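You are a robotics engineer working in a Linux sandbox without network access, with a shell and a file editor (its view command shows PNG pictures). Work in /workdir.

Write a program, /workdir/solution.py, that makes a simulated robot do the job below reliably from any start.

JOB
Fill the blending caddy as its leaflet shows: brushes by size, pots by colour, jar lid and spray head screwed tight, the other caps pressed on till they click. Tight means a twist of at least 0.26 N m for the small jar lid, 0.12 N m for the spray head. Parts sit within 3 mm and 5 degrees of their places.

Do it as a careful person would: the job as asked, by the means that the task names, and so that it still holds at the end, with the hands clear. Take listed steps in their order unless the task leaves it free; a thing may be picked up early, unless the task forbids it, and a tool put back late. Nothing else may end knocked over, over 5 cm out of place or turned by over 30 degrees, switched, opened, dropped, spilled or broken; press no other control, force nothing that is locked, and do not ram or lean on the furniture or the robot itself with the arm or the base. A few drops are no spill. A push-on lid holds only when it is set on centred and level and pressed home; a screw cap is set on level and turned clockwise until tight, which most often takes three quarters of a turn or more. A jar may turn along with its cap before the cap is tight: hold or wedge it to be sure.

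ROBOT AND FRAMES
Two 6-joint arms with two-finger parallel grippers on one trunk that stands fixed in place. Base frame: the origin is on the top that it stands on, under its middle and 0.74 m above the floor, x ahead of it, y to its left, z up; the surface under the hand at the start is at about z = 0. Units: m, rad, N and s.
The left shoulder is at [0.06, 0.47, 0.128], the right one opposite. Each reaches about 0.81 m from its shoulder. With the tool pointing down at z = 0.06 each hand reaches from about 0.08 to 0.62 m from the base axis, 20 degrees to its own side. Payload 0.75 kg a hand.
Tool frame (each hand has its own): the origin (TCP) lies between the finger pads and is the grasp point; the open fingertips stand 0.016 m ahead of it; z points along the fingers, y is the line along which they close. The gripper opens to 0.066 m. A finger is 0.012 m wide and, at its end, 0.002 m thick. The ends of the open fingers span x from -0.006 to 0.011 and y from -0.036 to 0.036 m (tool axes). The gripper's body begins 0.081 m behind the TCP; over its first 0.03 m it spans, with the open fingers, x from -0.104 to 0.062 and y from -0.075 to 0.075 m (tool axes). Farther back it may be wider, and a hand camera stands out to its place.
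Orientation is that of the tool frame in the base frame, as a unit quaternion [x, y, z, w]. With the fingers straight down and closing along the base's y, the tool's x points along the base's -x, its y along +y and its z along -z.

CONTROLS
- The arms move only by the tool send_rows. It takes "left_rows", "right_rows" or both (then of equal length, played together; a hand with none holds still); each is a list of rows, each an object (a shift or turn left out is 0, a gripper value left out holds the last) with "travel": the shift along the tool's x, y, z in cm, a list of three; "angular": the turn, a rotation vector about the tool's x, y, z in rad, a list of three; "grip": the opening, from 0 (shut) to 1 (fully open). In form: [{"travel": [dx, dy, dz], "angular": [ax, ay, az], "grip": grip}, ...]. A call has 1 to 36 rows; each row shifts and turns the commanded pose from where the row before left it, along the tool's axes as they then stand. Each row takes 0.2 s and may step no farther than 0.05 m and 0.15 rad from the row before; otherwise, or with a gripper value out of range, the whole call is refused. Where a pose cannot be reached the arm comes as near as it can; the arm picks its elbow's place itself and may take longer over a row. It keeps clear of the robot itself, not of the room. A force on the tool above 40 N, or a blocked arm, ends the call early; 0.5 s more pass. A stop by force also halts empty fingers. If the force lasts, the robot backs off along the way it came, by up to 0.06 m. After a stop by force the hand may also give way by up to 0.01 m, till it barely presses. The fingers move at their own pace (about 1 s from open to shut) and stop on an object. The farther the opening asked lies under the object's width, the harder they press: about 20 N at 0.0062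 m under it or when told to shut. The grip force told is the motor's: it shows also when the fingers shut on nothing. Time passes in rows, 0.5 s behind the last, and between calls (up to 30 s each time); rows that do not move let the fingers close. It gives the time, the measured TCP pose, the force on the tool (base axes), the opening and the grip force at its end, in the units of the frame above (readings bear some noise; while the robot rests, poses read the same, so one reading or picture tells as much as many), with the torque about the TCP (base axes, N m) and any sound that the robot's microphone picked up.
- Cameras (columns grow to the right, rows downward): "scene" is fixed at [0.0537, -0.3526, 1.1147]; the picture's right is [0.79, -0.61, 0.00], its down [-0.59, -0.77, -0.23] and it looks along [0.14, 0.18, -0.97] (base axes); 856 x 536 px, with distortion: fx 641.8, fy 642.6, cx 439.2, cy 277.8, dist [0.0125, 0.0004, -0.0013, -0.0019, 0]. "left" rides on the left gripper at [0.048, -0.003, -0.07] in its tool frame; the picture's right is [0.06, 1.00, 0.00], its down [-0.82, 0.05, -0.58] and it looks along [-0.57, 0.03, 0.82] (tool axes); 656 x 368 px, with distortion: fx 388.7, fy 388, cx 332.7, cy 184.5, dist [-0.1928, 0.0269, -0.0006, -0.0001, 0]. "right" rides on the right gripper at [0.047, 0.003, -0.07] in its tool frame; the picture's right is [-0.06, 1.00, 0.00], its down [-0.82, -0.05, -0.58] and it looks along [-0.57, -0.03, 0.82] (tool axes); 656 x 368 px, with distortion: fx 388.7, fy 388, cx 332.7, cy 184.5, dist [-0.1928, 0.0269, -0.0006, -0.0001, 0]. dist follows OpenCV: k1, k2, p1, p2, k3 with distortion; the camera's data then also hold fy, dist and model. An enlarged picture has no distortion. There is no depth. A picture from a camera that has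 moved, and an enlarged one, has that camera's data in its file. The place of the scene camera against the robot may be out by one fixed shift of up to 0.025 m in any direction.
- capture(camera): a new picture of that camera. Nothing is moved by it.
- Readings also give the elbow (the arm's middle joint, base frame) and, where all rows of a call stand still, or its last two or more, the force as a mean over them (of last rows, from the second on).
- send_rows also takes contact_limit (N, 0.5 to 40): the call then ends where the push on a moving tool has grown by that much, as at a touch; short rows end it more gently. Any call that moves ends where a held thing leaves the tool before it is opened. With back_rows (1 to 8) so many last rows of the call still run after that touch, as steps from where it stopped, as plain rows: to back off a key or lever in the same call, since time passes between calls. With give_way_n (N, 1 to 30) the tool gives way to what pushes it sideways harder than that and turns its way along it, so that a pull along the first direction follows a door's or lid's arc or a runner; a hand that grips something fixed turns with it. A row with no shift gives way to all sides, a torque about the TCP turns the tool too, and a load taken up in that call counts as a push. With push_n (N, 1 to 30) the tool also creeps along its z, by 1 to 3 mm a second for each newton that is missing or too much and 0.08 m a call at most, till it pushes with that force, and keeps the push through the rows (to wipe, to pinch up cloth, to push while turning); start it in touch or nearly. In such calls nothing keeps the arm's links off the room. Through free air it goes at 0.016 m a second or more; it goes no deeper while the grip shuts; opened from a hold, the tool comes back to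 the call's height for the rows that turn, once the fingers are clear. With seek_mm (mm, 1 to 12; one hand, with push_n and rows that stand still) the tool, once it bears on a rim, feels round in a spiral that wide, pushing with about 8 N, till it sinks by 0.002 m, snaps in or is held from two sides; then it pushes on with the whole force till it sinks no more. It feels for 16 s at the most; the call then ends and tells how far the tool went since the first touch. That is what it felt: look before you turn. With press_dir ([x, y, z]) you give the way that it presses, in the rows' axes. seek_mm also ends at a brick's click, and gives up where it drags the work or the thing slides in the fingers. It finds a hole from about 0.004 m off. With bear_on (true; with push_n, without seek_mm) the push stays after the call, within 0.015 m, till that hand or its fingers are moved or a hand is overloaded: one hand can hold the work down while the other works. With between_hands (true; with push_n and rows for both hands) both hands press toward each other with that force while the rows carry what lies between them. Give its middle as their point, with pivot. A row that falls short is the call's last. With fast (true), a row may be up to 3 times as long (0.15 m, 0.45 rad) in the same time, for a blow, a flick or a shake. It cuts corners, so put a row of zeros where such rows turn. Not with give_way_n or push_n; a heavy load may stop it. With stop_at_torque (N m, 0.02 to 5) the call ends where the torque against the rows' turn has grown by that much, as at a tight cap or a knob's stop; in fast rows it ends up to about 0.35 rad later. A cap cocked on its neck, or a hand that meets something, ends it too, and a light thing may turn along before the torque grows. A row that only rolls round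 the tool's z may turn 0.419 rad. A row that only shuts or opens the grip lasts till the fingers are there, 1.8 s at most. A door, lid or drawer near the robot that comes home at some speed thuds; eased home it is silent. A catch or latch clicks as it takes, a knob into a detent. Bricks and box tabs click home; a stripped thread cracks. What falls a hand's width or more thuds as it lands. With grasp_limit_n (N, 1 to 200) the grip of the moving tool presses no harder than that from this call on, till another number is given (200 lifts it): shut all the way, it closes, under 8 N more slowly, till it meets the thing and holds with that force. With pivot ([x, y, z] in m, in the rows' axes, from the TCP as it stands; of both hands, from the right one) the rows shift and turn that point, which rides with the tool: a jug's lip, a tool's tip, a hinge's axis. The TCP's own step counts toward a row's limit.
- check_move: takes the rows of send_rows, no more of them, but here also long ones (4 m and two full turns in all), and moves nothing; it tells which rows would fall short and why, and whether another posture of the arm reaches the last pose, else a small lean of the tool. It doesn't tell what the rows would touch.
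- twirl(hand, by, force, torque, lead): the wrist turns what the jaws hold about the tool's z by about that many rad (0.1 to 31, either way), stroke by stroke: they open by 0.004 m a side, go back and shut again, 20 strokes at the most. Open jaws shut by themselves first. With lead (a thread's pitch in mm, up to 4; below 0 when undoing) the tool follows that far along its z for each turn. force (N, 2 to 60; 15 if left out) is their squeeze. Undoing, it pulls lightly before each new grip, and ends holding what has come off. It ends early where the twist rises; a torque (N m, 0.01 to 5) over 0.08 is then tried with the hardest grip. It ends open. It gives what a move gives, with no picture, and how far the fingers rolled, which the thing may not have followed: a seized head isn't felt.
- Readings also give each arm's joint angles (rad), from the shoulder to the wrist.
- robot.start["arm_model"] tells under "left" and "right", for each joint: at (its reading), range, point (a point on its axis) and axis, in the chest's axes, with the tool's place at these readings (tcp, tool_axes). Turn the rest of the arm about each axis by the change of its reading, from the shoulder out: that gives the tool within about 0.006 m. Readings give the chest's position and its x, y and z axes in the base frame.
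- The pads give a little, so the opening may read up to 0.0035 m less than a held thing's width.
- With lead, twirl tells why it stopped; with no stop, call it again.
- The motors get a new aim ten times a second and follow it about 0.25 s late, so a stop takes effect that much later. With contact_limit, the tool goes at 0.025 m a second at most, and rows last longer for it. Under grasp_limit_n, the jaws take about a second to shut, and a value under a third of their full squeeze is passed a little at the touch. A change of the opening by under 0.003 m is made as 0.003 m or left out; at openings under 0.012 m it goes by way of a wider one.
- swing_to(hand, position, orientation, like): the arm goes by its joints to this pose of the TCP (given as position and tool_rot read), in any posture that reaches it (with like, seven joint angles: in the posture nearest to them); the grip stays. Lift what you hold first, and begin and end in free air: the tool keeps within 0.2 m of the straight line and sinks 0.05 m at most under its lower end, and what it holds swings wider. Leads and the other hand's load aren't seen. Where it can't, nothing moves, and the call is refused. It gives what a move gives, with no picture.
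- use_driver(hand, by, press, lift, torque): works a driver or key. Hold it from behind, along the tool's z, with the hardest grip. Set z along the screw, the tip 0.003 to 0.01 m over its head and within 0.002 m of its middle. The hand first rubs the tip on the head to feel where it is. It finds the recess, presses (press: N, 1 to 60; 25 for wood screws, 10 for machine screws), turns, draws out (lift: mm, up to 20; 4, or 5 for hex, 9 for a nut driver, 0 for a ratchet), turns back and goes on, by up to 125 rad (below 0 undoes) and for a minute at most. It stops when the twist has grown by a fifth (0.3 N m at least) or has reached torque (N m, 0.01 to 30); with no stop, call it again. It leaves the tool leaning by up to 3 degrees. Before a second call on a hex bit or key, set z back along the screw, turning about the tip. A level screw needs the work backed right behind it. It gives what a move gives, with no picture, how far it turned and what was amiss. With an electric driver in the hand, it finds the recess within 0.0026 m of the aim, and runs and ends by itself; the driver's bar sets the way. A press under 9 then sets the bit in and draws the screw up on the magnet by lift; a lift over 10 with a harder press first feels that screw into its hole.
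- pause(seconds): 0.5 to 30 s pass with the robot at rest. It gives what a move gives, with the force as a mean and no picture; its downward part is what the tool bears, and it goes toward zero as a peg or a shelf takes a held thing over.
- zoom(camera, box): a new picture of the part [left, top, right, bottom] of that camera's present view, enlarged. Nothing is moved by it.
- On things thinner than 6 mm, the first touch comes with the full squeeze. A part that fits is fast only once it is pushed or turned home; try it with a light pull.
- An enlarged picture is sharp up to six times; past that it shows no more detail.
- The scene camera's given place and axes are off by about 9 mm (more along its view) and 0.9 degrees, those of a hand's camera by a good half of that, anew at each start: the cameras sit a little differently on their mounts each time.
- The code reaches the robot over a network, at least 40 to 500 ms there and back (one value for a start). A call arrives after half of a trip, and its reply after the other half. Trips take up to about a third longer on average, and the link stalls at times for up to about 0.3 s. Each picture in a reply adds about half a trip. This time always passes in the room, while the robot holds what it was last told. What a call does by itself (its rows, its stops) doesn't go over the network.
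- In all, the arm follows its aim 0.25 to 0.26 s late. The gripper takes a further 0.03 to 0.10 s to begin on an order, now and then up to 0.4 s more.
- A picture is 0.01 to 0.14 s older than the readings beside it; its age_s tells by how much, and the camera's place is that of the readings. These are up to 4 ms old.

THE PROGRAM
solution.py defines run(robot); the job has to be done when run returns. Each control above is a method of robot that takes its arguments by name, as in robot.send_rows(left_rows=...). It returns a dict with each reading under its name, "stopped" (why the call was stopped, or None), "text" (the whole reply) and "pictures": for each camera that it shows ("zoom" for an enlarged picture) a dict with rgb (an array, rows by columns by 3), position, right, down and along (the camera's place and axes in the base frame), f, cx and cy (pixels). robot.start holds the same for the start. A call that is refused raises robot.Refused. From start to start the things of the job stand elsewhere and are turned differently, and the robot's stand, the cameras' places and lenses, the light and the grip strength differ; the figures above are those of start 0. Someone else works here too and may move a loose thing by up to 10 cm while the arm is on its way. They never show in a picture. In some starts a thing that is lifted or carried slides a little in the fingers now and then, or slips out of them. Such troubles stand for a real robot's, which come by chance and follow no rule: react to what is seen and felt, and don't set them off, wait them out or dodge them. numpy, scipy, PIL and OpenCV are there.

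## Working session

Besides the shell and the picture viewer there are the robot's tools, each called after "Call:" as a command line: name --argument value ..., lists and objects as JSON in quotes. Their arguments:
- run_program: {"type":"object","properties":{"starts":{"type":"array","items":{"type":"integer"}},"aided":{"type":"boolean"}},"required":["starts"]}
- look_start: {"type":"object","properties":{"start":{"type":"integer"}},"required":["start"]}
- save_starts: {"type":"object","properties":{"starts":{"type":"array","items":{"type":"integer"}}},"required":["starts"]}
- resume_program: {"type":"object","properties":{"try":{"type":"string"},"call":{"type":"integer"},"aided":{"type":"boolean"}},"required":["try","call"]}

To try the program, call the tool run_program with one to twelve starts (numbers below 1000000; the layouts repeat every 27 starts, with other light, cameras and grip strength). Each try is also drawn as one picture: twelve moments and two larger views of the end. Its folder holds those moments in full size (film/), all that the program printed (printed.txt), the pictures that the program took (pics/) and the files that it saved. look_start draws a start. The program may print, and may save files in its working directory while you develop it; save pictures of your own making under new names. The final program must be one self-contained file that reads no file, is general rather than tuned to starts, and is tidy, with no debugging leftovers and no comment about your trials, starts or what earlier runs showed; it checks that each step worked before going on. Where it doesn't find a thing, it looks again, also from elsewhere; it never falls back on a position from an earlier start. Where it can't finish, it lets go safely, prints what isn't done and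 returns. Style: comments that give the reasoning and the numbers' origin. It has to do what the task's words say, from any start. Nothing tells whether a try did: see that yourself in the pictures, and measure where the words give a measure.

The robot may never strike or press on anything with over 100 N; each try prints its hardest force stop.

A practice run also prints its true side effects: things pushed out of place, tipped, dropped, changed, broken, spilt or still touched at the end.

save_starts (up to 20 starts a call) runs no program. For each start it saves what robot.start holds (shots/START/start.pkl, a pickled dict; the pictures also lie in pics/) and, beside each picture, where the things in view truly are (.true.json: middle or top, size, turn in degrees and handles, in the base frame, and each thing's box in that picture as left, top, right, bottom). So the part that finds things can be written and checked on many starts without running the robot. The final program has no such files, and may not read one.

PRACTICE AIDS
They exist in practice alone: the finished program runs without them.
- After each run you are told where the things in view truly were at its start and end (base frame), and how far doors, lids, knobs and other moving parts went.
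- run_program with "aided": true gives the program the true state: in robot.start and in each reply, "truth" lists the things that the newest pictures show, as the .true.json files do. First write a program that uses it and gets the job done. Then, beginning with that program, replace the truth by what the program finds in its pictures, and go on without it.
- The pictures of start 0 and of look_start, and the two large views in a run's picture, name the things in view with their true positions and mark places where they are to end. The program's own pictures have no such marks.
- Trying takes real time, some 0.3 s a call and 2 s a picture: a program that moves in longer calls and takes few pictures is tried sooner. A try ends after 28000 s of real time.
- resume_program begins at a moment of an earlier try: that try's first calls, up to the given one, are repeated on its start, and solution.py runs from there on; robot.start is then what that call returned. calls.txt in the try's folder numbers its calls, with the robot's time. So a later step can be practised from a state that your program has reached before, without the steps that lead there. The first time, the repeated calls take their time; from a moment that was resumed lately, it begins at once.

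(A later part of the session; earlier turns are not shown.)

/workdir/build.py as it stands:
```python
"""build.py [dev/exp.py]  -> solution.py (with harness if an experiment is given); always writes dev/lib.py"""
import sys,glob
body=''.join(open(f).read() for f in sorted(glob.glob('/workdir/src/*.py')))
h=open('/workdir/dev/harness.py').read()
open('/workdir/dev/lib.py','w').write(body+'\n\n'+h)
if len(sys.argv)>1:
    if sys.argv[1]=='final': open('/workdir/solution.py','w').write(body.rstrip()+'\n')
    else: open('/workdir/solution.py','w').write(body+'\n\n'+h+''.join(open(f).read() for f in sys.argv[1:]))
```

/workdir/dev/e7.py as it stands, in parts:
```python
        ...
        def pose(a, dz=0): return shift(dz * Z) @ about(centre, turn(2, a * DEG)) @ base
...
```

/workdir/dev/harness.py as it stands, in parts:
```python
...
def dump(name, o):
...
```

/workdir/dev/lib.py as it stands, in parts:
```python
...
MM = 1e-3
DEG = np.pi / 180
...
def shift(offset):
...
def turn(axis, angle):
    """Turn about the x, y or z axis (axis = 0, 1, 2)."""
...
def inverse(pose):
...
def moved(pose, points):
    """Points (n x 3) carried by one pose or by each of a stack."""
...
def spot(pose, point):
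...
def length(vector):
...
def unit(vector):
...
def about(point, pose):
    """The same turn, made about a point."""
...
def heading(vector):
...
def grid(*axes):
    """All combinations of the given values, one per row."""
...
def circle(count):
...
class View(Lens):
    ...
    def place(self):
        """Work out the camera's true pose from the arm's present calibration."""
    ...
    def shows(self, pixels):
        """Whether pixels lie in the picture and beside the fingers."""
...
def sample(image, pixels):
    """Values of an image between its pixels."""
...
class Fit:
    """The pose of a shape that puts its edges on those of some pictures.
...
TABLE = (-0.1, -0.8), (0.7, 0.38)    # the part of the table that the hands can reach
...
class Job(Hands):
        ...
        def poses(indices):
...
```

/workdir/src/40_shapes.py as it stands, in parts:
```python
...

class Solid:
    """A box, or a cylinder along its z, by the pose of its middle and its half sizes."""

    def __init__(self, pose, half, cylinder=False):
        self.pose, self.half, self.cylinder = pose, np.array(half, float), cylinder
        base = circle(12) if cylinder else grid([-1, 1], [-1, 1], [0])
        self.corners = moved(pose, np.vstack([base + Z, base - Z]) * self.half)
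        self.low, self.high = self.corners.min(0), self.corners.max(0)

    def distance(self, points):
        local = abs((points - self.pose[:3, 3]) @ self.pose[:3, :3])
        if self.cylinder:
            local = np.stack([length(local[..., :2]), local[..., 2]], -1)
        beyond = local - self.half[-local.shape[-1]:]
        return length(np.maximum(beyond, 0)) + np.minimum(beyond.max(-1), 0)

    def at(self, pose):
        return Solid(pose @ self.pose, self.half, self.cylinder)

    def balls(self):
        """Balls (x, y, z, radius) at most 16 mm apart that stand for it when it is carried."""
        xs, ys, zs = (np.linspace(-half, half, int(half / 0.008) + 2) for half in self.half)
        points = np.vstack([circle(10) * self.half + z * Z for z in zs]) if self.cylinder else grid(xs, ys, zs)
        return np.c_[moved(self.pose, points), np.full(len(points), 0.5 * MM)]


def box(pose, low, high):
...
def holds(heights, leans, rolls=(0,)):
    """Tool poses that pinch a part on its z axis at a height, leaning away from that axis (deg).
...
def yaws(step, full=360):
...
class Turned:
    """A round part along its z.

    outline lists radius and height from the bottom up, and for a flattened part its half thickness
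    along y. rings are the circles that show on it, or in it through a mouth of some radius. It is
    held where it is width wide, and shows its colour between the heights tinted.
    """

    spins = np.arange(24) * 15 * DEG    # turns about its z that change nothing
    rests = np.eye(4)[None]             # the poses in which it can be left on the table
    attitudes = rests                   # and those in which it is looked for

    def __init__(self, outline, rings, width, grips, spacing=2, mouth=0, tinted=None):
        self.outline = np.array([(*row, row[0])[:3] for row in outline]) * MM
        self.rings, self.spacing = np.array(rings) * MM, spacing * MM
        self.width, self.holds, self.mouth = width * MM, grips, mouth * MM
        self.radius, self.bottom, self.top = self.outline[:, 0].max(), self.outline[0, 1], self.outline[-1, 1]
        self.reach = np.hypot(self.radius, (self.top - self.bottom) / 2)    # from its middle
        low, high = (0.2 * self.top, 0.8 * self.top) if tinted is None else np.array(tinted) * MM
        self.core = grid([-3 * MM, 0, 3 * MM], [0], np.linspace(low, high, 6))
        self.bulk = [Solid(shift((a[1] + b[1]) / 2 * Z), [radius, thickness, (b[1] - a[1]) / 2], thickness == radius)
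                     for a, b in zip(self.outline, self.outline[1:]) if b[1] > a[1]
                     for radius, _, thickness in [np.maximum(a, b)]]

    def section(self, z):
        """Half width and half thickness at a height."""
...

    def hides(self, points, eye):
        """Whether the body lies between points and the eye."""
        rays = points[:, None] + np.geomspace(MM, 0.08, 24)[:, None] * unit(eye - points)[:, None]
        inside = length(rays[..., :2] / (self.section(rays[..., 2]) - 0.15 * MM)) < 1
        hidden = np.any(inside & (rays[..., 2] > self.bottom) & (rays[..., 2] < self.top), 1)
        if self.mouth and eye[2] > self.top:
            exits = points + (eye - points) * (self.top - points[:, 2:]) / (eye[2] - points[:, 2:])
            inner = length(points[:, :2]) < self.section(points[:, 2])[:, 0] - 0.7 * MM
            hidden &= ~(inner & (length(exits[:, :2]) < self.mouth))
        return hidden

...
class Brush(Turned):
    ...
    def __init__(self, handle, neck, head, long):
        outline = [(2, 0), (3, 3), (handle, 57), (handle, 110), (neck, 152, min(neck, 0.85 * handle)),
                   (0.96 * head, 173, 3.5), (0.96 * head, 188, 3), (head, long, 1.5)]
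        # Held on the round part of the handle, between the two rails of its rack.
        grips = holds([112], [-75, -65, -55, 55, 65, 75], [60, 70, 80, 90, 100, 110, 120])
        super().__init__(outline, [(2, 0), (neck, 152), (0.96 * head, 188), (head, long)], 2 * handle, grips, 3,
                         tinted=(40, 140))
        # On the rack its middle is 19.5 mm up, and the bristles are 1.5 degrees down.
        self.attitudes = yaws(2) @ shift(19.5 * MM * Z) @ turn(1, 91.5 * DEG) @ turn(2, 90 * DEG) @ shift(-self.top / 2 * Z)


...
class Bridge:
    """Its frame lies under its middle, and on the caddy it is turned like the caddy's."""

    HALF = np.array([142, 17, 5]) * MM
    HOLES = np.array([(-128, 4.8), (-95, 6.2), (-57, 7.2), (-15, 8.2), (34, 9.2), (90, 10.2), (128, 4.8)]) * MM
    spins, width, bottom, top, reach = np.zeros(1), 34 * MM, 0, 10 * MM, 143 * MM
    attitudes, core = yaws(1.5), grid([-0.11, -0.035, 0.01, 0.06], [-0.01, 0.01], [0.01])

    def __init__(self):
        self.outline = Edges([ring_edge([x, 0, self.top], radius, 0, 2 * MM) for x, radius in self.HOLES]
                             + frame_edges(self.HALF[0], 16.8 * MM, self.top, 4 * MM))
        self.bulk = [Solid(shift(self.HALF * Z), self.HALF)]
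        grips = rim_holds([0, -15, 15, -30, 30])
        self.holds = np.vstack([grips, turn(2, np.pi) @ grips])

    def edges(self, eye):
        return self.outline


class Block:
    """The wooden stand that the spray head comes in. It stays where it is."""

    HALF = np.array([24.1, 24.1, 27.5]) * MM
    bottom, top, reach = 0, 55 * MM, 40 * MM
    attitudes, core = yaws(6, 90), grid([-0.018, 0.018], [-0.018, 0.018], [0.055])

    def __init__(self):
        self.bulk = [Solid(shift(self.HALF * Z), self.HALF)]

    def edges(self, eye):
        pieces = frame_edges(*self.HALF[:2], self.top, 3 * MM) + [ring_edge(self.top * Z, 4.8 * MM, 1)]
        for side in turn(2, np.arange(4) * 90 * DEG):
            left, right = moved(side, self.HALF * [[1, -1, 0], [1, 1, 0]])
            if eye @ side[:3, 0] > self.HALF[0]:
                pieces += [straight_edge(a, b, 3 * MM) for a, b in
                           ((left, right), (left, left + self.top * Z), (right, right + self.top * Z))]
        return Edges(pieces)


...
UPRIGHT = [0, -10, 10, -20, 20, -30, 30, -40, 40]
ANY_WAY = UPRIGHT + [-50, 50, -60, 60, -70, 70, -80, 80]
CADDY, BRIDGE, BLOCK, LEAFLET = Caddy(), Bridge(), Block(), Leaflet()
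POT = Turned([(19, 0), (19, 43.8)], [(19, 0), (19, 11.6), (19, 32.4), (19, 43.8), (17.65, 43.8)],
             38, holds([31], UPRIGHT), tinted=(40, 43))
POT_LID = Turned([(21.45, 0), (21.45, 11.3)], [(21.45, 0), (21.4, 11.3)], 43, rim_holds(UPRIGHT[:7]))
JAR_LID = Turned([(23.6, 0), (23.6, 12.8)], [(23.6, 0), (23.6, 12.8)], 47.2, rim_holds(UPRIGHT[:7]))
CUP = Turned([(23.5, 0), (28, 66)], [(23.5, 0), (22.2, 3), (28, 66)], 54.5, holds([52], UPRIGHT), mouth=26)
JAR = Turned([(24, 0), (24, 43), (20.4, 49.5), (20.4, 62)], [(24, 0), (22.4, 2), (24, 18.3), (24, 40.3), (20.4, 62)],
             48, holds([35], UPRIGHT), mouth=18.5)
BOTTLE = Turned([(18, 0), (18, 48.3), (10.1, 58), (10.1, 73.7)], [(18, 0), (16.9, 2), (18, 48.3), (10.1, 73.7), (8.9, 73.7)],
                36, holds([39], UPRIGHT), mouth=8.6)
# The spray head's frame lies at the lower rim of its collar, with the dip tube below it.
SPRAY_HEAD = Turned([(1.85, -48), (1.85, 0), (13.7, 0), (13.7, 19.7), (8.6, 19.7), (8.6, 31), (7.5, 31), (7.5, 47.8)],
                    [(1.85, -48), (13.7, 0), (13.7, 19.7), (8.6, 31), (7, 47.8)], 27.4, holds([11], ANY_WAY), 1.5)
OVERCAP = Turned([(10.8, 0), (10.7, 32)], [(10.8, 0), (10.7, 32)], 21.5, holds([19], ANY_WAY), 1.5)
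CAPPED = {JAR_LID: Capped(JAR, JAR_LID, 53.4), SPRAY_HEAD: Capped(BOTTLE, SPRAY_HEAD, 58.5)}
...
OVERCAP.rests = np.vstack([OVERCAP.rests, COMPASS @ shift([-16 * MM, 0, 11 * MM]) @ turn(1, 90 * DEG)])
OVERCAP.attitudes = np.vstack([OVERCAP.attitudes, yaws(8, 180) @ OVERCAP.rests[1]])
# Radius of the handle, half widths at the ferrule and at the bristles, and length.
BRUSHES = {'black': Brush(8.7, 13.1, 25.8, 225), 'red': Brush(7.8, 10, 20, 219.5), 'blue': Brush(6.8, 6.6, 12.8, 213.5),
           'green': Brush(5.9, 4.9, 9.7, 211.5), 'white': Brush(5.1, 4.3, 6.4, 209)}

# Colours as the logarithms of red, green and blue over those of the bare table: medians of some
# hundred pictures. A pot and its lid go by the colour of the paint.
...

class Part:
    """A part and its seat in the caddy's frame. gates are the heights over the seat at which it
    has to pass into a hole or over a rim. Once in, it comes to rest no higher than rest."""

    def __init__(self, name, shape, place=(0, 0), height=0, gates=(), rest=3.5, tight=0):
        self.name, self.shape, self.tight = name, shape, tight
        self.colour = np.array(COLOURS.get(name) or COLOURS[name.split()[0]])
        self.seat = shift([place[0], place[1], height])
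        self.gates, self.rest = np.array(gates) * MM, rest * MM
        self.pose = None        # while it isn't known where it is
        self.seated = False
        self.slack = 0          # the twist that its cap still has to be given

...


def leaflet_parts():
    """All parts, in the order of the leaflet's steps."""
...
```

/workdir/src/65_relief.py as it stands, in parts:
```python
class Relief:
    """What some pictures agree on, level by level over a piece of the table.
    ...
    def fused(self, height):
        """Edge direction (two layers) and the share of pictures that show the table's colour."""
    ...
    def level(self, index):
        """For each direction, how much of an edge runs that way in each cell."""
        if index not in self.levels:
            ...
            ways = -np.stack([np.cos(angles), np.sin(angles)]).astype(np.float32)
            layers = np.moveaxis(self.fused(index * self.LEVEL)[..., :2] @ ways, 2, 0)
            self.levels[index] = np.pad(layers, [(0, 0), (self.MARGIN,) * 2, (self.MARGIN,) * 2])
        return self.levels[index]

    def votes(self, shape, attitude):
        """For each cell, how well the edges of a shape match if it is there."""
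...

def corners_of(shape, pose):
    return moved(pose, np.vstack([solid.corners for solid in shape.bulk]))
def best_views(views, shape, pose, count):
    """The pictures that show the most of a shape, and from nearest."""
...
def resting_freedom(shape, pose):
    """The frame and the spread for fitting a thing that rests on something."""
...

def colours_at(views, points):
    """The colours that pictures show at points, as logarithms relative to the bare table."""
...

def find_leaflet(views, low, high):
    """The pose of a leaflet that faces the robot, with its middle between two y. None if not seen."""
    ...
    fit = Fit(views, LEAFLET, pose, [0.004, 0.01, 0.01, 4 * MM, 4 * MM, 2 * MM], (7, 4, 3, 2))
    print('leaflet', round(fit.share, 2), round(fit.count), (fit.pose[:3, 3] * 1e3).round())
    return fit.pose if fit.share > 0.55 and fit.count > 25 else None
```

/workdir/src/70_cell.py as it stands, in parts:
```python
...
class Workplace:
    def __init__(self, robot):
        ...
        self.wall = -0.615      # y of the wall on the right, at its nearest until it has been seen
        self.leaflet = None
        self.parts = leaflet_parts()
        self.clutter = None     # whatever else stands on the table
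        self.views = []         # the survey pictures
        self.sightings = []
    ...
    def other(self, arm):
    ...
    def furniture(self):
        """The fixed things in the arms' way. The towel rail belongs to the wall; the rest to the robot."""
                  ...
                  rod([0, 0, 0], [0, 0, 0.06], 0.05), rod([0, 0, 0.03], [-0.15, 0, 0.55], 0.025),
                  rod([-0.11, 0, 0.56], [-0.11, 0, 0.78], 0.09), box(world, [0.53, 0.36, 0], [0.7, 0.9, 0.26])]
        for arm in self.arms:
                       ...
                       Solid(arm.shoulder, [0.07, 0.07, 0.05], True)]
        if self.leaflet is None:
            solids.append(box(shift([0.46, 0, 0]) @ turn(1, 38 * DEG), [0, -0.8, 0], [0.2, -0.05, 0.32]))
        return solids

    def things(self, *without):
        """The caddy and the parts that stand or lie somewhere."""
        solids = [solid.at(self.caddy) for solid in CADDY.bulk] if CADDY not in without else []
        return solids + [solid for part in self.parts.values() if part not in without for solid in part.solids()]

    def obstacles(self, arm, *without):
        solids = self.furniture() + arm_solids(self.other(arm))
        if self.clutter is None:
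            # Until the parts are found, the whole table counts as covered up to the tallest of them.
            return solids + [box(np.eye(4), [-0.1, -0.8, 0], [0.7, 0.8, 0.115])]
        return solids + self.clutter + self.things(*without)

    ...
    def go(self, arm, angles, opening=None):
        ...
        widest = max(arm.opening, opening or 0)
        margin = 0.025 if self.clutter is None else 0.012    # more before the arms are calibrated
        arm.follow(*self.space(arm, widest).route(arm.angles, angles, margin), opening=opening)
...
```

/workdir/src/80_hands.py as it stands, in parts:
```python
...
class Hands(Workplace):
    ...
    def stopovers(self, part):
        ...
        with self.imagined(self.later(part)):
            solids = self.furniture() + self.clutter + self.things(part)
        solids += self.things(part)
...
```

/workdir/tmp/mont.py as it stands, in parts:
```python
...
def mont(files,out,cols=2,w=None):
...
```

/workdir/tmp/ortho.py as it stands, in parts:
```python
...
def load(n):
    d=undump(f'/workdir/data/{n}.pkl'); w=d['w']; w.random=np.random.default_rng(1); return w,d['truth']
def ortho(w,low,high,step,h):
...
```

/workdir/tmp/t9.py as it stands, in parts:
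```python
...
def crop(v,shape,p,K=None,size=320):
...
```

View /workdir/tmp/a.jpg

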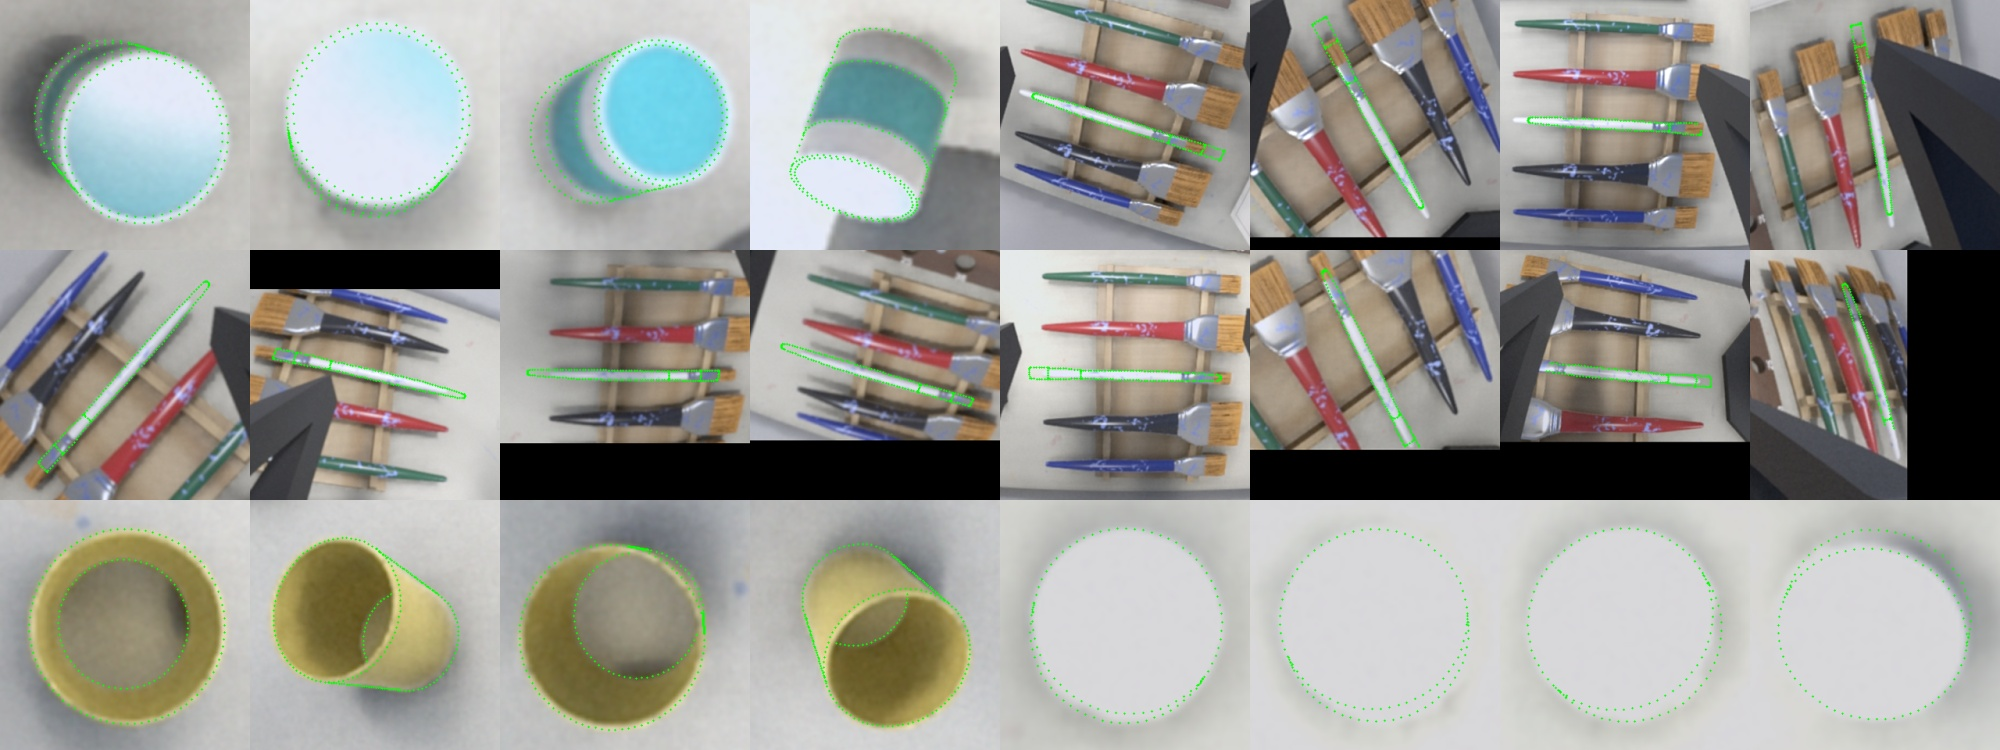

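```bash
cd /workdir; python3 - <<'E'
p='src/40_shapes.py'; s=open(p).read()
s=s.replace('''class Solid:''','''def end_patch(radius, z, facing=1):
    """Points on a round end, with the way they face. Patches are where a part's colours are read."""
    points = np.vstack([z * Z + scale * radius * circle(6) for scale in (0.3, 0.7)])
    return points, facing * Z + 0 * points


class Solid:''',1)
s=s.replace('''    held where it is width wide, and shows its colour between the heights tinted.
''','''    held where it is width wide. Its colour shows between the heights tinted, or else on its top.
''')
s=s.replace('''    attitudes = rests                   # and those in which it is looked for
''','''    attitudes = rests                   # and those in which it is looked for
    doubles = rests                     # moves after which its edges look much the same
''')
s=s.replace('''        low, high = (0.2 * self.top, 0.8 * self.top) if tinted is None else np.array(tinted) * MM
        self.core = grid([-3 * MM, 0, 3 * MM], [0], np.linspace(low, high, 6))
''','''        self.patches = [self.wall_patch(*tinted) if tinted else end_patch(self.radius, self.top)]
''')
s=s.replace('''    def hides(self, points, eye):''','''    def wall_patch(self, low, high):
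        heights = np.linspace(low, high, 6).repeat(12) * MM
        facing = np.tile(circle(12), (6, 1))
        return np.c_[0.85 * self.section(heights) * facing[:, :2], heights], facing

    def hides(self, points, eye):''')
s=s.replace('''        # On the rack its middle''','''        self.patches.append(self.wall_patch(190, long - 2))
        self.doubles = np.vstack([shift(np.arange(-45, 46, 3)[:, None] * MM * Z) @ about(self.top / 2 * Z, turn(1, flip))
                                  for flip in (0, np.pi)])
        # On the rack its middle''')
s=s.replace('''    attitudes, core = yaws(1.5), grid([-0.11, -0.035, 0.01, 0.06], [-0.01, 0.01], [0.01])
''','''    attitudes, doubles = yaws(1.5), Turned.doubles
    patches = [(grid([-0.11, -0.035, 0.01, 0.06], [-0.01, 0.01], [top]), np.tile(Z, (8, 1)))]
''')
s=s.replace('''    attitudes, core = yaws(6, 90), grid([-0.018, 0.018], [-0.018, 0.018], [0.055])
''','''    attitudes, doubles = yaws(6, 90), Turned.doubles
    patches = [(grid([-0.018, 0.018], [-0.018, 0.018], [top]), np.tile(Z, (4, 1)))]
''')
s=s.replace("tinted=(40, 43))","tinted=(17, 29))")
s=s.replace("holds([52], UPRIGHT), mouth=26)","holds([52], UPRIGHT),\n             mouth=26, tinted=(20, 60))")
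s=s.replace("mouth=18.5)","mouth=18.5, tinted=(5, 42))").replace("mouth=8.6)","mouth=8.6, tinted=(10, 45))")
s=s.replace("holds([11], ANY_WAY), 1.5)","holds([11], ANY_WAY), 1.5,\n                    tinted=(2, 45))").replace("holds([19], ANY_WAY), 1.5)","holds([19], ANY_WAY), 1.5, tinted=(4, 28))")
s=s.replace('''OVERCAP.attitudes = np.vstack''','''OVERCAP.patches += [end_patch(9 * MM, 0, -1), end_patch(9 * MM, OVERCAP.top)]
OVERCAP.doubles = about(OVERCAP.top / 2 * Z, turn(0, [0, np.pi]))
OVERCAP.attitudes = np.vstack''')
open(p,'w').write(s)

p='src/65_relief.py'; s=open(p).read()
a=s.index('def colours_at'); b=s.index('def find_leaflet')
s=s[:a]+'''def patch_colours(views, patch, poses):
    """For each pose, the colours that pictures show on a patch, and whether they do show it."""
    points, facing = moved(poses, patch[0]), patch[1] @ np.swapaxes(poses[..., :3, :3], -1, -2)
    colours, shown = [], []
    for view in views:
        pixels = view.pixels(points)[0]
        colours.append(np.log(sample(view.rgb, pixels) / view.arm.white + 0.03))
        shown.append(view.shows(pixels) & (np.sum(unit(view.eye - points) * facing, -1) > 0.35))
    return np.concatenate(colours, -2), np.concatenate(shown, -1)


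def likeness(views, part, poses):
    """From 1 down to 0, how well the colours suit a part at each pose. Hue varies far less than brightness."""
    total = 1
    for patch, colour in zip(part.shape.patches, part.colours):
        colours, shown = patch_colours(views, patch, poses)
        off = colours - colour
        suits = 1 / (1 + (off.mean(-1) / 0.6) ** 2 + (off.std(-1) / (0.06 + 0.25 * colour.std())) ** 2)
        total = total * (np.sum(suits * shown, -1) + 1) / (np.sum(shown, -1) + 2)
    return total


'''+s[b:]
s=s.replace("    print('leaflet', round(fit.share, 2), round(fit.count), (fit.pose[:3, 3] * 1e3).round())\n","").replace("fit.share > 0.55 and","fit.share > 0.45 and")
open(p,'w').write(s)
E
python3 build.py dev/e11.py; cd tmp; cat > t10.py <<'E'
from ortho import *
res={}
for f in ('r1.pkl','r2.pkl','r3.pkl'): res.update(pickle.load(open(f,'rb')))
P={'block':Part('block',BLOCK),**leaflet_parts()}; C={}
for n,(rows,L) in sorted(res.items()):
    w,T=load(n)
    for nm,part in P.items():
        r=max([x for x in rows if x['name']==nm],key=lambda x:x['share']*x['like']); p=r['pose']
        if r['share']<.45: continue
        vs=best_views(w.views,part.shape,p,14); cs=[]
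        for patch in part.shape.patches:
            c,sh=patch_colours(vs,patch,p); cs.append(np.r_[np.median(c[sh],0) if sh.any() else [np.nan]*3,sh.sum()])
        if nm=='overcap':
            print(n,cs[1].round(1),cs[2].round(1),end=' | ' if n%2 else '\n')
            if cs[1][:3].sum()>cs[2][:3].sum(): cs[1],cs[2]=cs[2],cs[1]
        C.setdefault(nm,[]).append(cs)
print()
for nm,c in C.items():
    c=np.array(c); print(nm,' '.join(f'{np.nanmedian(c[:,k,:3],0).round(2)} L{np.nanstd(c[:,k,:3].mean(1)):.2f} h{np.nanstd(c[:,k,:3]-c[:,k,:3].mean(1,keepdims=True),0).max():.2f} n{c[:,k,3].min():.0f}' for k in range(c.shape[1])))
E
OMP_NUM_THREADS=1 python3 t10.py
```

```text
0 [-1.5 -2.2 -3.2 12. ] [ -0.2  -0.7  -1.2 120. ]
1 [-0.3 -0.8 -1.2 50. ] [nan nan nan  0.] | 2 [nan nan nan  0.] [ -0.9  -1.5  -2.6 117. ]
3 [-0.5 -0.9 -1.3 30. ] [nan nan nan  0.] | 4 [-1.1 -1.9 -3.1 12. ] [-0.4 -0.8 -1.3 60. ]
5 [-0.8 -1.4 -2.6 96. ] [nan nan nan  0.] | 6 [-0.4 -0.8 -1.3 24. ] [nan nan nan  0.]
7 [-0.9 -1.6 -2.7 70. ] [nan nan nan  0.] | 8 [-0.6 -1.  -1.4 96. ] [nan nan nan  0.]
9 [-0.8 -1.2 -1.6 59. ] [nan nan nan  0.] | 10 [nan nan nan  0.] [-1.  -1.7 -2.5 48. ]
11 [nan nan nan  0.] [-0.4 -0.9 -1.4 84. ] | 12 [-0.3 -0.8 -1.3 12. ] [-1.  -1.7 -2.5 12. ]
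13 [nan nan nan  0.] [-0.3 -0.8 -1.3 72. ] | 14 [nan nan nan  0.] [nan nan nan  0.]
15 [-0.3 -0.7 -1.1 12. ] [-0.9 -1.5 -2.5 20. ] | 16 [-0.3 -0.7 -1.2 36. ] [nan nan nan  0.]
17 [nan nan nan  0.] [-0.6 -1.  -1.5 24. ] | 18 [nan nan nan  0.] [-0.9 -1.6 -2.6 48. ]
19 [nan nan nan  0.] [-0.2 -0.7 -1.3 85. ] | 20 [nan nan nan  0.] [-0.5 -1.  -1.6 96. ]
21 [nan nan nan  0.] [-0.5 -0.9 -1.4 12. ] | 22 [nan nan nan  0.] [-0.4 -0.8 -1.3 26. ]
23 [-0.9 -1.5 -2.5 12. ] [nan nan nan  0.] | 24 [nan nan nan  0.] [ -0.9  -1.6  -2.7 144. ]
25 [-1.  -1.7 -2.8 46. ] [nan nan nan  0.] | 26 [nan nan nan  0.] [-0.5 -1.  -1.4 72. ]

block [ 0.04 -0.07 -0.22] L0.03 h0.01 n16
bridge [-0.71 -0.92 -1.03] L0.04 h0.02 n46
black brush [-1.48 -1.45 -1.32] L0.07 h0.02 n135 [-0.37 -0.71 -1.2 ] L0.05 h0.02 n98
red brush [-0.35 -1.31 -1.23] L0.07 h0.03 n159 [-0.29 -0.62 -1.1 ] L0.10 h0.02 n88
blue brush [-1.43 -1.27 -0.51] L0.07 h0.04 n155 [-0.42 -0.74 -1.23] L0.06 h0.02 n108
green brush [-1.23 -0.8  -0.92] L0.06 h0.03 n161 [-0.29 -0.61 -1.07] L0.08 h0.02 n102
white brush [-0.07 -0.06  0.03] L0.08 h0.01 n160 [-0.41 -0.72 -1.16] L0.20 h0.15 n114
cup [-0.1 -0.2 -0.8] L0.09 h0.02 n56
bottle [-0.62 -0.42 -0.08] L0.09 h0.01 n0
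jar lid [-1.25 -1.19 -0.99] L0.11 h0.04 n58
spray head [0.03 0.04 0.12] L0.06 h0.02 n132
overcap [ 0.05 -0.38 -1.02] L0.04 h0.03 n174 [-0.86 -1.45 -2.48] L0.49 h0.26 n0 [-0.48 -0.91 -1.41] L0.38 h0.18 n0
purple pot [-0.98 -1.24 -0.62] L0.11 h0.03 n48
blue pot [-1.37 -1.12 -0.36] L0.10 h0.03 n60
teal pot [-1.12 -0.47 -0.38] L0.12 h0.04 n48
white pot [-0.3  -0.32 -0.29] L0.10 h0.02 n57
purple lid [-0.61 -0.89 -0.08] L0.05 h0.03 n67
blue lid [-0.79 -0.5   0.25] L0.06 h0.06 n48
teal lid [-0.75 -0.01  0.13] L0.04 h0.04 n77
white lid [0.21 0.23 0.31] L0.06 h0.02 n48
jar [-0.14 -0.13 -0.08] L0.04 h0.01 n40
```

```bash
cd /workdir; python3 - <<'E'
p='src/40_shapes.py'; s=open(p).read()
a=s.index('# Colours as the log'); b=s.index('class Part:')
s=s[:a]+'''# The colours of each part's patches, as the logarithms of red, green and blue over those of the
# bare table. They are medians of many pictures, and vary by about 0.1 in brightness, 0.03 in hue.
BRISTLES = (-0.36, -0.68, -1.15)
COLOURS = {
    'block': [(0.04, -0.07, -0.22)], 'bridge': [(-0.71, -0.92, -1.03)], 'cup': [(-0.1, -0.2, -0.8)],
    'black brush': [(-1.48, -1.45, -1.32), BRISTLES], 'red brush': [(-0.35, -1.31, -1.23), BRISTLES],
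    'blue brush': [(-1.43, -1.27, -0.51), BRISTLES], 'green brush': [(-1.23, -0.8, -0.92), BRISTLES],
    'white brush': [(-0.07, -0.06, 0.03), BRISTLES], 'jar': [(-0.14, -0.13, -0.08)], 'bottle': [(-0.62, -0.42, -0.08)],
    'jar lid': [(-1.25, -1.19, -0.99)], 'spray head': [(0.03, 0.04, 0.12)],
    'overcap': [(0.05, -0.38, -1.02), (-0.9, -1.6, -2.6), (-0.4, -0.85, -1.3)],
    'purple pot': [(-0.98, -1.24, -0.62)], 'blue pot': [(-1.37, -1.12, -0.36)],
    'teal pot': [(-1.12, -0.47, -0.38)], 'white pot': [(-0.3, -0.32, -0.29)],
    'purple lid': [(-0.61, -0.89, -0.08)], 'blue lid': [(-0.79, -0.5, 0.25)],
    'teal lid': [(-0.75, -0.01, 0.13)], 'white lid': [(0.21, 0.23, 0.31)]}


'''+s[b:]
s=s.replace("self.colour = np.array(COLOURS.get(name) or COLOURS[name.split()[0]])","self.colours = np.array(COLOURS[name])")
open(p,'w').write(s)

p='src/65_relief.py'; s=open(p).read()
a=s.index('    def votes('); b=s.index('def corners_of')
s=s[:a]+'''    def votes(self, shape, attitude, window):
        """For each cell of a window (first column and row, and how many), how well the edges of a
        shape match if it is there."""
        edges = shape.edges(spot(inverse(attitude), Z))
        points, along = moved(attitude, edges.points), edges.along @ attitude[:3, :3].T
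        level = np.flatnonzero(abs(along[:, 2]) < 0.6)
        level = level[np.linspace(0, len(level) - 1, min(len(level), 70)).astype(int)]
        cells = np.rint(points[level] / [self.STEP, self.STEP, self.LEVEL]).astype(int)
        cells[:, :2] += np.array(window[1::-1]) + self.MARGIN
        ways = np.rint(heading(along[level]) / np.pi * self.DIRECTIONS).astype(int) % self.DIRECTIONS
        total = np.zeros(window[:1:-1], np.int16)
        for (i, j, index), way in zip(cells, ways):
            total += self.level(index)[way, i:i + total.shape[0], j:j + total.shape[1]]
        return total / np.float32(100 * len(level))

    def guesses(self, shape, attitudes, allowed, count):
        """The best matching poses of a shape in the allowed cells, with their votes."""
        if not allowed.any():
            return []
        j, i, columns, rows = window = cv2.boundingRect(np.uint8(allowed))
        best, which = np.zeros((rows, columns), np.float32), np.zeros((rows, columns), int)
        for index, attitude in enumerate(attitudes):
            votes = self.votes(shape, attitude, window)
            which[votes > best] = index
            best = np.maximum(best, votes)
        best *= allowed[i:i + rows, j:j + columns] & (best == cv2.dilate(best, np.ones((9, 9), np.uint8)))
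        return [(best[a, b], shift([*self.plan.cells[i + a, j + b], 0]) @ attitudes[which[a, b]])
                for a, b in zip(*np.unravel_index(np.argsort(-best, None)[:count], best.shape)) if best[a, b] > 0]

    def beside(self, solids, height):
        """The cells that lie outside some solids at a height."""
        cells = np.dstack([self.plan.cells, np.full(self.plan.shape, height)])
        return np.all([solid.distance(cells) > 3 * MM for solid in solids], 0)


'''+s[b:]
s=s.replace('''        """For each direction, how much of an edge runs that way in each cell."""''','''        """For each direction, how much of an edge runs that way in each cell, in hundredths."""''')
s=s.replace('''            layers = np.moveaxis(self.fused(index * self.LEVEL)[..., :2] @ ways, 2, 0)
''','''            layers = np.moveaxis(np.int16(np.rint(self.fused(index * self.LEVEL)[..., :2] @ ways * 100)), 2, 0)
''')
s=s.replace("shown.append(view.shows(pixels) & (np.sum(unit(view.eye - points) * facing, -1) > 0.35))",
 "shown.append(view.shows(pixels) * np.clip(np.sum(unit(view.eye - points) * facing, -1) / 0.3 - 0.4, 0, 1))").replace("and whether they do show it","and how well they show it")
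s=s.replace('''def find_leaflet''','''def matches(views, part, guesses):
    """Fit a part where votes and colours speak most for it. It gives the poses with their merit:
    the share of its edges that are there, times the likeness of its colours."""
    shape, tried, found = part.shape, [], []
    for votes, pose in guesses:
        near = best_views(views, shape, pose, 12)
        if near:
            suits = likeness(near, part, pose @ shape.doubles)
            tried.append((votes * suits.max(), pose @ shape.doubles[suits.argmax()], near))
    for _, pose, near in sorted(tried, key=lambda one: -one[0])[:3]:
        frame, spread = resting_freedom(shape, pose)
        fit = Fit(near[:4], shape, pose, spread, (7, 4, 3, 2), frame=frame)
        found.append((fit.share * likeness(near, part, fit.pose) ** (1 / len(shape.patches)), part, fit.pose))
    return found


def overlap(solids, others):
    """Whether the middle of one of some solids lies in one of the others, or the other way round."""
    return any(a.distance(b.pose[:3, 3]) < 0 or b.distance(a.pose[:3, 3]) < 0 for a in solids for b in others)


def find_leaflet''')
open(p,'w').write(s)

p='src/70_cell.py'; s=open(p).read()
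s=s.replace('''        self.leaflet = None
        self.parts = leaflet_parts()
        self.clutter = None     # whatever else stands on the table
''','''        # The two leaflets, as near as they may stand until they have been seen.
        self.leaflets = list(shift([[0.46, -0.26, 0], [0.46, -0.6, 0], [0.52, 0.46, 0]]) @ turn(1, LEAFLET.LEAN))
        self.parts = leaflet_parts()
        self.block = Part('block', BLOCK)
        self.stocked = False    # whether the arms are calibrated and the things on the table found
''')
s=s.replace(''', 0.09), box(world, [0.53, 0.36, 0], [0.7, 0.9, 0.26])]''',''', 0.09)]''')
s=s.replace('''        if self.leaflet is None:
            solids.append(box(shift([0.46, 0, 0]) @ turn(1, 38 * DEG), [0, -0.8, 0], [0.2, -0.05, 0.32]))
        return solids
''','''        return solids + [solid.at(pose) for pose in self.leaflets for solid in LEAFLET.bulk]
''')
s=s.replace("for part in self.parts.values() if part not in without for solid in part.solids()]","for part in (self.block, *self.parts.values()) if part not in without for solid in part.solids()]")
s=s.replace("if self.clutter is None:\n            # Until","if not self.stocked:\n            # Until").replace("return solids + self.clutter + self.things(*without)","return solids + self.things(*without)")
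s=s.replace("margin = 0.025 if self.clutter is None else 0.012    # more before the arms are calibrated","margin = 0.012 if self.stocked else 0.025")
s=s.rstrip()+'''

    def identify(self, relief, parts):
        """Give each of some parts the pose at which it matches best, or None. No two share a place."""
        caddy, others = CADDY.bulk[0].at(self.caddy), self.furniture() + self.things(CADDY, *parts)
        off_caddy = relief.beside([caddy], 5 * MM)
        floors = [(0, off_caddy & relief.beside(others, 5 * MM), 16),
                  (CADDY.TOP, ~off_caddy & relief.beside(others, CADDY.TOP + 5 * MM), 4)]
        guesses = {shape: [guess for height, allowed, count in floors
                           for guess in relief.guesses(shape, shift(height * Z) @ shape.attitudes, allowed, count)]
                   for shape in {part.shape for part in parts}}
        if SPRAY_HEAD in guesses and self.block.pose is not None:
            guesses[SPRAY_HEAD].append((1, self.block.pose @ shift(BLOCK.top * Z)))
        found = [match for part in parts for match in matches(relief.views, part, guesses[part.shape])]
        self.found = getattr(self, 'found', []) + found
        for part in parts:
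            part.pose = None
        for merit, part, pose in sorted(found, key=lambda match: -match[0]):
            if merit > 0.25 and part.pose is None:
                solids = [solid.at(pose) for solid in part.shape.bulk]
                if not any(overlap(solids, other.solids()) for other in parts):
                    part.pose = pose

    def take_stock(self):
        """Find the leaflets and all parts in the survey pictures."""
        right, left = find_leaflet(self.views, -0.6, -0.27), find_leaflet(self.views, 0.43, 0.6)
        self.leaflets = (self.leaflets[:2] if right is None else [right]) + [
            shift([0.52, 0.57, 0]) @ turn(1, LEAFLET.LEAN) if left is None else left]
        relief = Relief(self.views, *TABLE)
        self.identify(relief, [self.block])
        self.identify(relief, list(self.parts.values()))
        self.relief = relief
        # The brushes' rack stands against the wall, at least 0.034 m from the last one's middle.
        self.wall = min([self.wall] + [spot(part.pose, 0.11 * Z)[1] - 0.03 for part in self.parts.values()
                                       if isinstance(part.shape, Brush) and part.pose is not None])
        self.stocked = True


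'''
open(p,'w').write(s)
p='src/80_hands.py'; s=open(p).read()
s=s.replace("self.furniture() + self.clutter + self.things(part)","self.furniture() + self.things(part)")
open(p,'w').write(s)
p='tmp/ortho.py'; s=open(p).read()
s=s.replace("w.random=np.random.default_rng(1); return","w.random=np.random.default_rng(1); renew(w); return")
open(p,'w').write(s)
open('dev/harness.py','a').write('''

def renew(w):
    """Bring a survey-time state of an older build up to date."""
    w.leaflets = list(shift([[0.46, -0.26, 0], [0.46, -0.6, 0], [0.52, 0.46, 0]]) @ turn(1, LEAFLET.LEAN))
    w.parts, w.block, w.stocked, w.random = leaflet_parts(), Part('block', BLOCK), False, np.random.default_rng(1)
''')
E
python3 build.py dev/e11.py; cd tmp; cat > t7.py <<'E'
from ortho import *
import resource
names={'rinse cup':'cup','small retarder jar':'jar','small mist bottle':'bottle','brush bridge':'bridge'}
for c in 'white teal blue purple'.split(): names[c+' paint pot']=c+' pot'; names[c+' pot lid']=c+' lid'
for c in BRUSHES: names[c+' blending brush']=c+' brush'
res={}
for n in map(int,sys.argv[2:]):
    w,T=load(n); t=time.time(); w.take_stock()
    tr={names[k]:np.array(v['centre']) for k,v in T.items() if k in names}; off=w.caddy[:3,3]-np.array(T['blending caddy']['centre']); rows=[]
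    for merit,part,pose in w.found:
        s=part.shape; mid=spot(pose,(s.top+s.bottom)/2*Z)
        rows.append(dict(name=part.name,merit=merit,pose=pose,mid=mid,taken=part.pose is pose,d=length((tr[part.name]+off-mid)[:2]) if part.name in tr else 0))
    res[n]=rows,dict(leaflets=w.leaflets,wall=w.wall,bare=np.uint8(np.clip(w.relief.fused(0)[...,2],0,1)*255)); print(n,round(time.time()-t),resource.getrusage(0).ru_maxrss//1000,end='; ',flush=True); del w
pickle.dump(res,open(sys.argv[1],'wb'))
E
cat > t8.py <<'E'
from ortho import *
res={}
for f in ('r1.pkl','r2.pkl'): res.update(pickle.load(open(f,'rb')))
for nm in ['block']+list(leaflet_parts()):
    best=[];sec=[];bad=[]
    for n,(rows,L) in sorted(res.items()):
        r=sorted([x for x in rows if x['name']==nm],key=lambda x:-x['merit']); b=([x for x in r if x['taken']] or r)[0]
        o=[x for x in r if length(x['mid']-b['mid'])>.01]
        best.append(b['merit']); sec.append(o[0]['merit'] if o else 0)
        if b['d']>.008 or not b['taken']: bad.append((n,b['taken'],float(round(b['d'],3))))
    best,sec=np.array(best),np.array(sec); k=np.argmin(best-sec)
    print(f'{nm:12s} min {best.min():.2f}({best.argmin()}) med {np.median(best):.2f} sec max {sec.max():.2f}({sec.argmax()}) gap {best[k]-sec[k]:.2f}({k})',bad[:5])
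E
export OMP_NUM_THREADS=1; (python3 t7.py r1.pkl $(seq 0 13) &  python3 t7.py r2.pkl $(seq 14 26); wait); echo; python3 t8.py
```

```text
14 18 344; 0 18 356; 15 17 347; 1 17 517; 16 16 512; 2 16 530; 17 16 690; 3 16 691; 4 16 864; 18 17 852; 5 17 1044; 19 17 852; 6 17 1044; 20 17 852; 7 16 1044; 21 16 874; 8 15 1050; 22 15 1035; 9 17 1217; 23 17 1208; 10 17 1397; 24 18 1208; 11 17 1397; 25 17 1208; 12 17 1397; 26 17 1208; 13 16 1397; 
block        min 0.45(26) med 0.68 sec max 0.20(1) gap 0.27(26) []
bridge       min 0.53(15) med 0.63 sec max 0.45(0) gap 0.19(10) []
black brush  min 0.09(26) med 0.56 sec max 0.20(10) gap 0.01(13) [(6, False, 0.059), (8, False, 1.02), (10, False, 1.029), (13, False, 0.151), (23, False, 1.042)]
red brush    min 0.56(18) med 0.61 sec max 0.20(22) gap 0.38(4) []
blue brush   min 0.17(8) med 0.23 sec max 0.31(12) gap 0.00(11) [(0, False, 0.055), (1, False, 0.05), (4, False, 0.061), (6, False, 0.209), (7, False, 0.049)]
green brush  min 0.58(8) med 0.63 sec max 0.39(20) gap 0.24(20) []
white brush  min 0.16(23) med 0.72 sec max 0.50(3) gap 0.16(23) [(23, False, 0.959)]
cup          min 0.38(5) med 0.49 sec max 0.17(2) gap 0.28(5) []
jar          min 0.38(0) med 0.51 sec max 0.20(11) gap 0.22(0) []
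bottle       min 0.57(0) med 0.67 sec max 0.20(25) gap 0.38(25) []
jar lid      min 0.52(3) med 0.65 sec max 0.16(7) gap 0.38(3) []
spray head   min 0.31(25) med 0.55 sec max 0.21(14) gap 0.17(25) []
overcap      min 0.42(20) med 0.59 sec max 0.28(2) gap 0.25(20) []
purple pot   min 0.29(0) med 0.44 sec max 0.20(7) gap 0.15(0) []
blue pot     min 0.37(12) med 0.53 sec max 0.20(22) gap 0.21(12) []
teal pot     min 0.23(12) med 0.56 sec max 0.21(26) gap 0.07(12) [(12, False, 0.003)]
white pot    min 0.33(20) med 0.44 sec max 0.35(9) gap 0.06(20) []
purple lid   min 0.49(6) med 0.81 sec max 0.31(15) gap 0.29(6) []
blue lid     min 0.67(11) med 0.79 sec max 0.30(3) gap 0.40(11) []
teal lid     min 0.64(0) med 0.81 sec max 0.34(25) gap 0.36(2) []
white lid    min 0.44(0) med 0.79 sec max 0.46(24) gap 0.13(0) []
```

```bash
cd /workdir; python3 - <<'E'
p='src/70_cell.py'; s=open(p).read()
s=s.replace('''        relief = Relief(self.views, *TABLE)
        self.identify(relief, [self.block])''','''        relief, nearest, self.wall = Relief(self.views, *TABLE), self.wall, TABLE[0][1]
        self.identify(relief, [self.block])''').replace("self.wall = min([self.wall] +","self.wall = min([nearest] +")
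open(p,'w').write(s)
E
python3 build.py dev/e11.py; cd tmp; cat > t11.py <<'E'
from t9 import *
res={}
for f in ('r1.pkl','r2.pkl'): res.update(pickle.load(open(f,'rb')))
out=[]; P=leaflet_parts()
for n,nm in ((12,'teal pot'),(0,'purple pot'),(20,'white pot'),(25,'spray head')):
    w,T=load(n); r=sorted([x for x in res[n][0] if x['name']==nm],key=lambda x:-x['merit']); p=r[0]['pose']; s=P[nm].shape
    vs=best_views(w.views,s,p,12); print(n,nm,p[:3,3],len(vs),likeness(vs,P[nm],p),P[nm].colours)
    for v in vs[:6]:
        c,sh=patch_colours([v],s.patches[0],p); print('   ',sh.sum().round(),(np.sum(c*sh[:,None],0)/(sh.sum()+1e-9)).round(2),end='')
    print(); out+=[crop(v,s,p) for v in (vs*6)[:6]]
mont.mont(out,'a.jpg',6,250)
E
OMP_NUM_THREADS=1 python3 t11.py
```

```text
12 teal pot [-0.0461  0.0751  0.0003] 5 0.39181435946079557 [[-1.12 -0.47 -0.38]]
    5.0 [-0.23 -0.14 -0.08]    27.0 [-1.5  -1.49 -1.41]    14.0 [-0.78 -0.49 -0.38]    13.0 [-1.41 -0.84 -0.73]    8.0 [-1.15 -0.63 -0.5 ]
0 purple pot [0.2826 0.1034 0.0011] 8 0.46125789096732356 [[-0.98 -1.24 -0.62]]
    8.0 [-0.57 -0.58 -0.36]    14.0 [-0.27 -0.32 -0.15]    23.0 [-0.69 -0.83 -0.38]    17.0 [-0.23 -0.3  -0.1 ]    28.0 [-1.22 -1.4  -0.83]    12.0 [-0.17 -0.23 -0.06]
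20 white pot [ 0.2861 -0.0281  0.0002] 12 0.7374651684681933 [[-0.3  -0.32 -0.29]]
    18.0 [-0.33 -0.38 -0.4 ]    19.0 [-0.14 -0.18 -0.2 ]    25.0 [-0.43 -0.45 -0.44]    5.0 [-0.21 -0.19 -0.12]    26.0 [-0.41 -0.46 -0.49]    21.0 [0.06 0.06 0.07]
25 spray head [ 0.5231 -0.0245  0.0157] 9 0.6958185817774548 [[0.03 0.04 0.12]]
    29.0 [-0.11 -0.17 -0.26]    29.0 [0.03 0.05 0.13]    29.0 [-0.   -0.01  0.04]    26.0 [-0.06 -0.1  -0.15]    18.0 [-0.35 -0.33 -0.26]    19.0 [-0.18 -0.18 -0.15]
```

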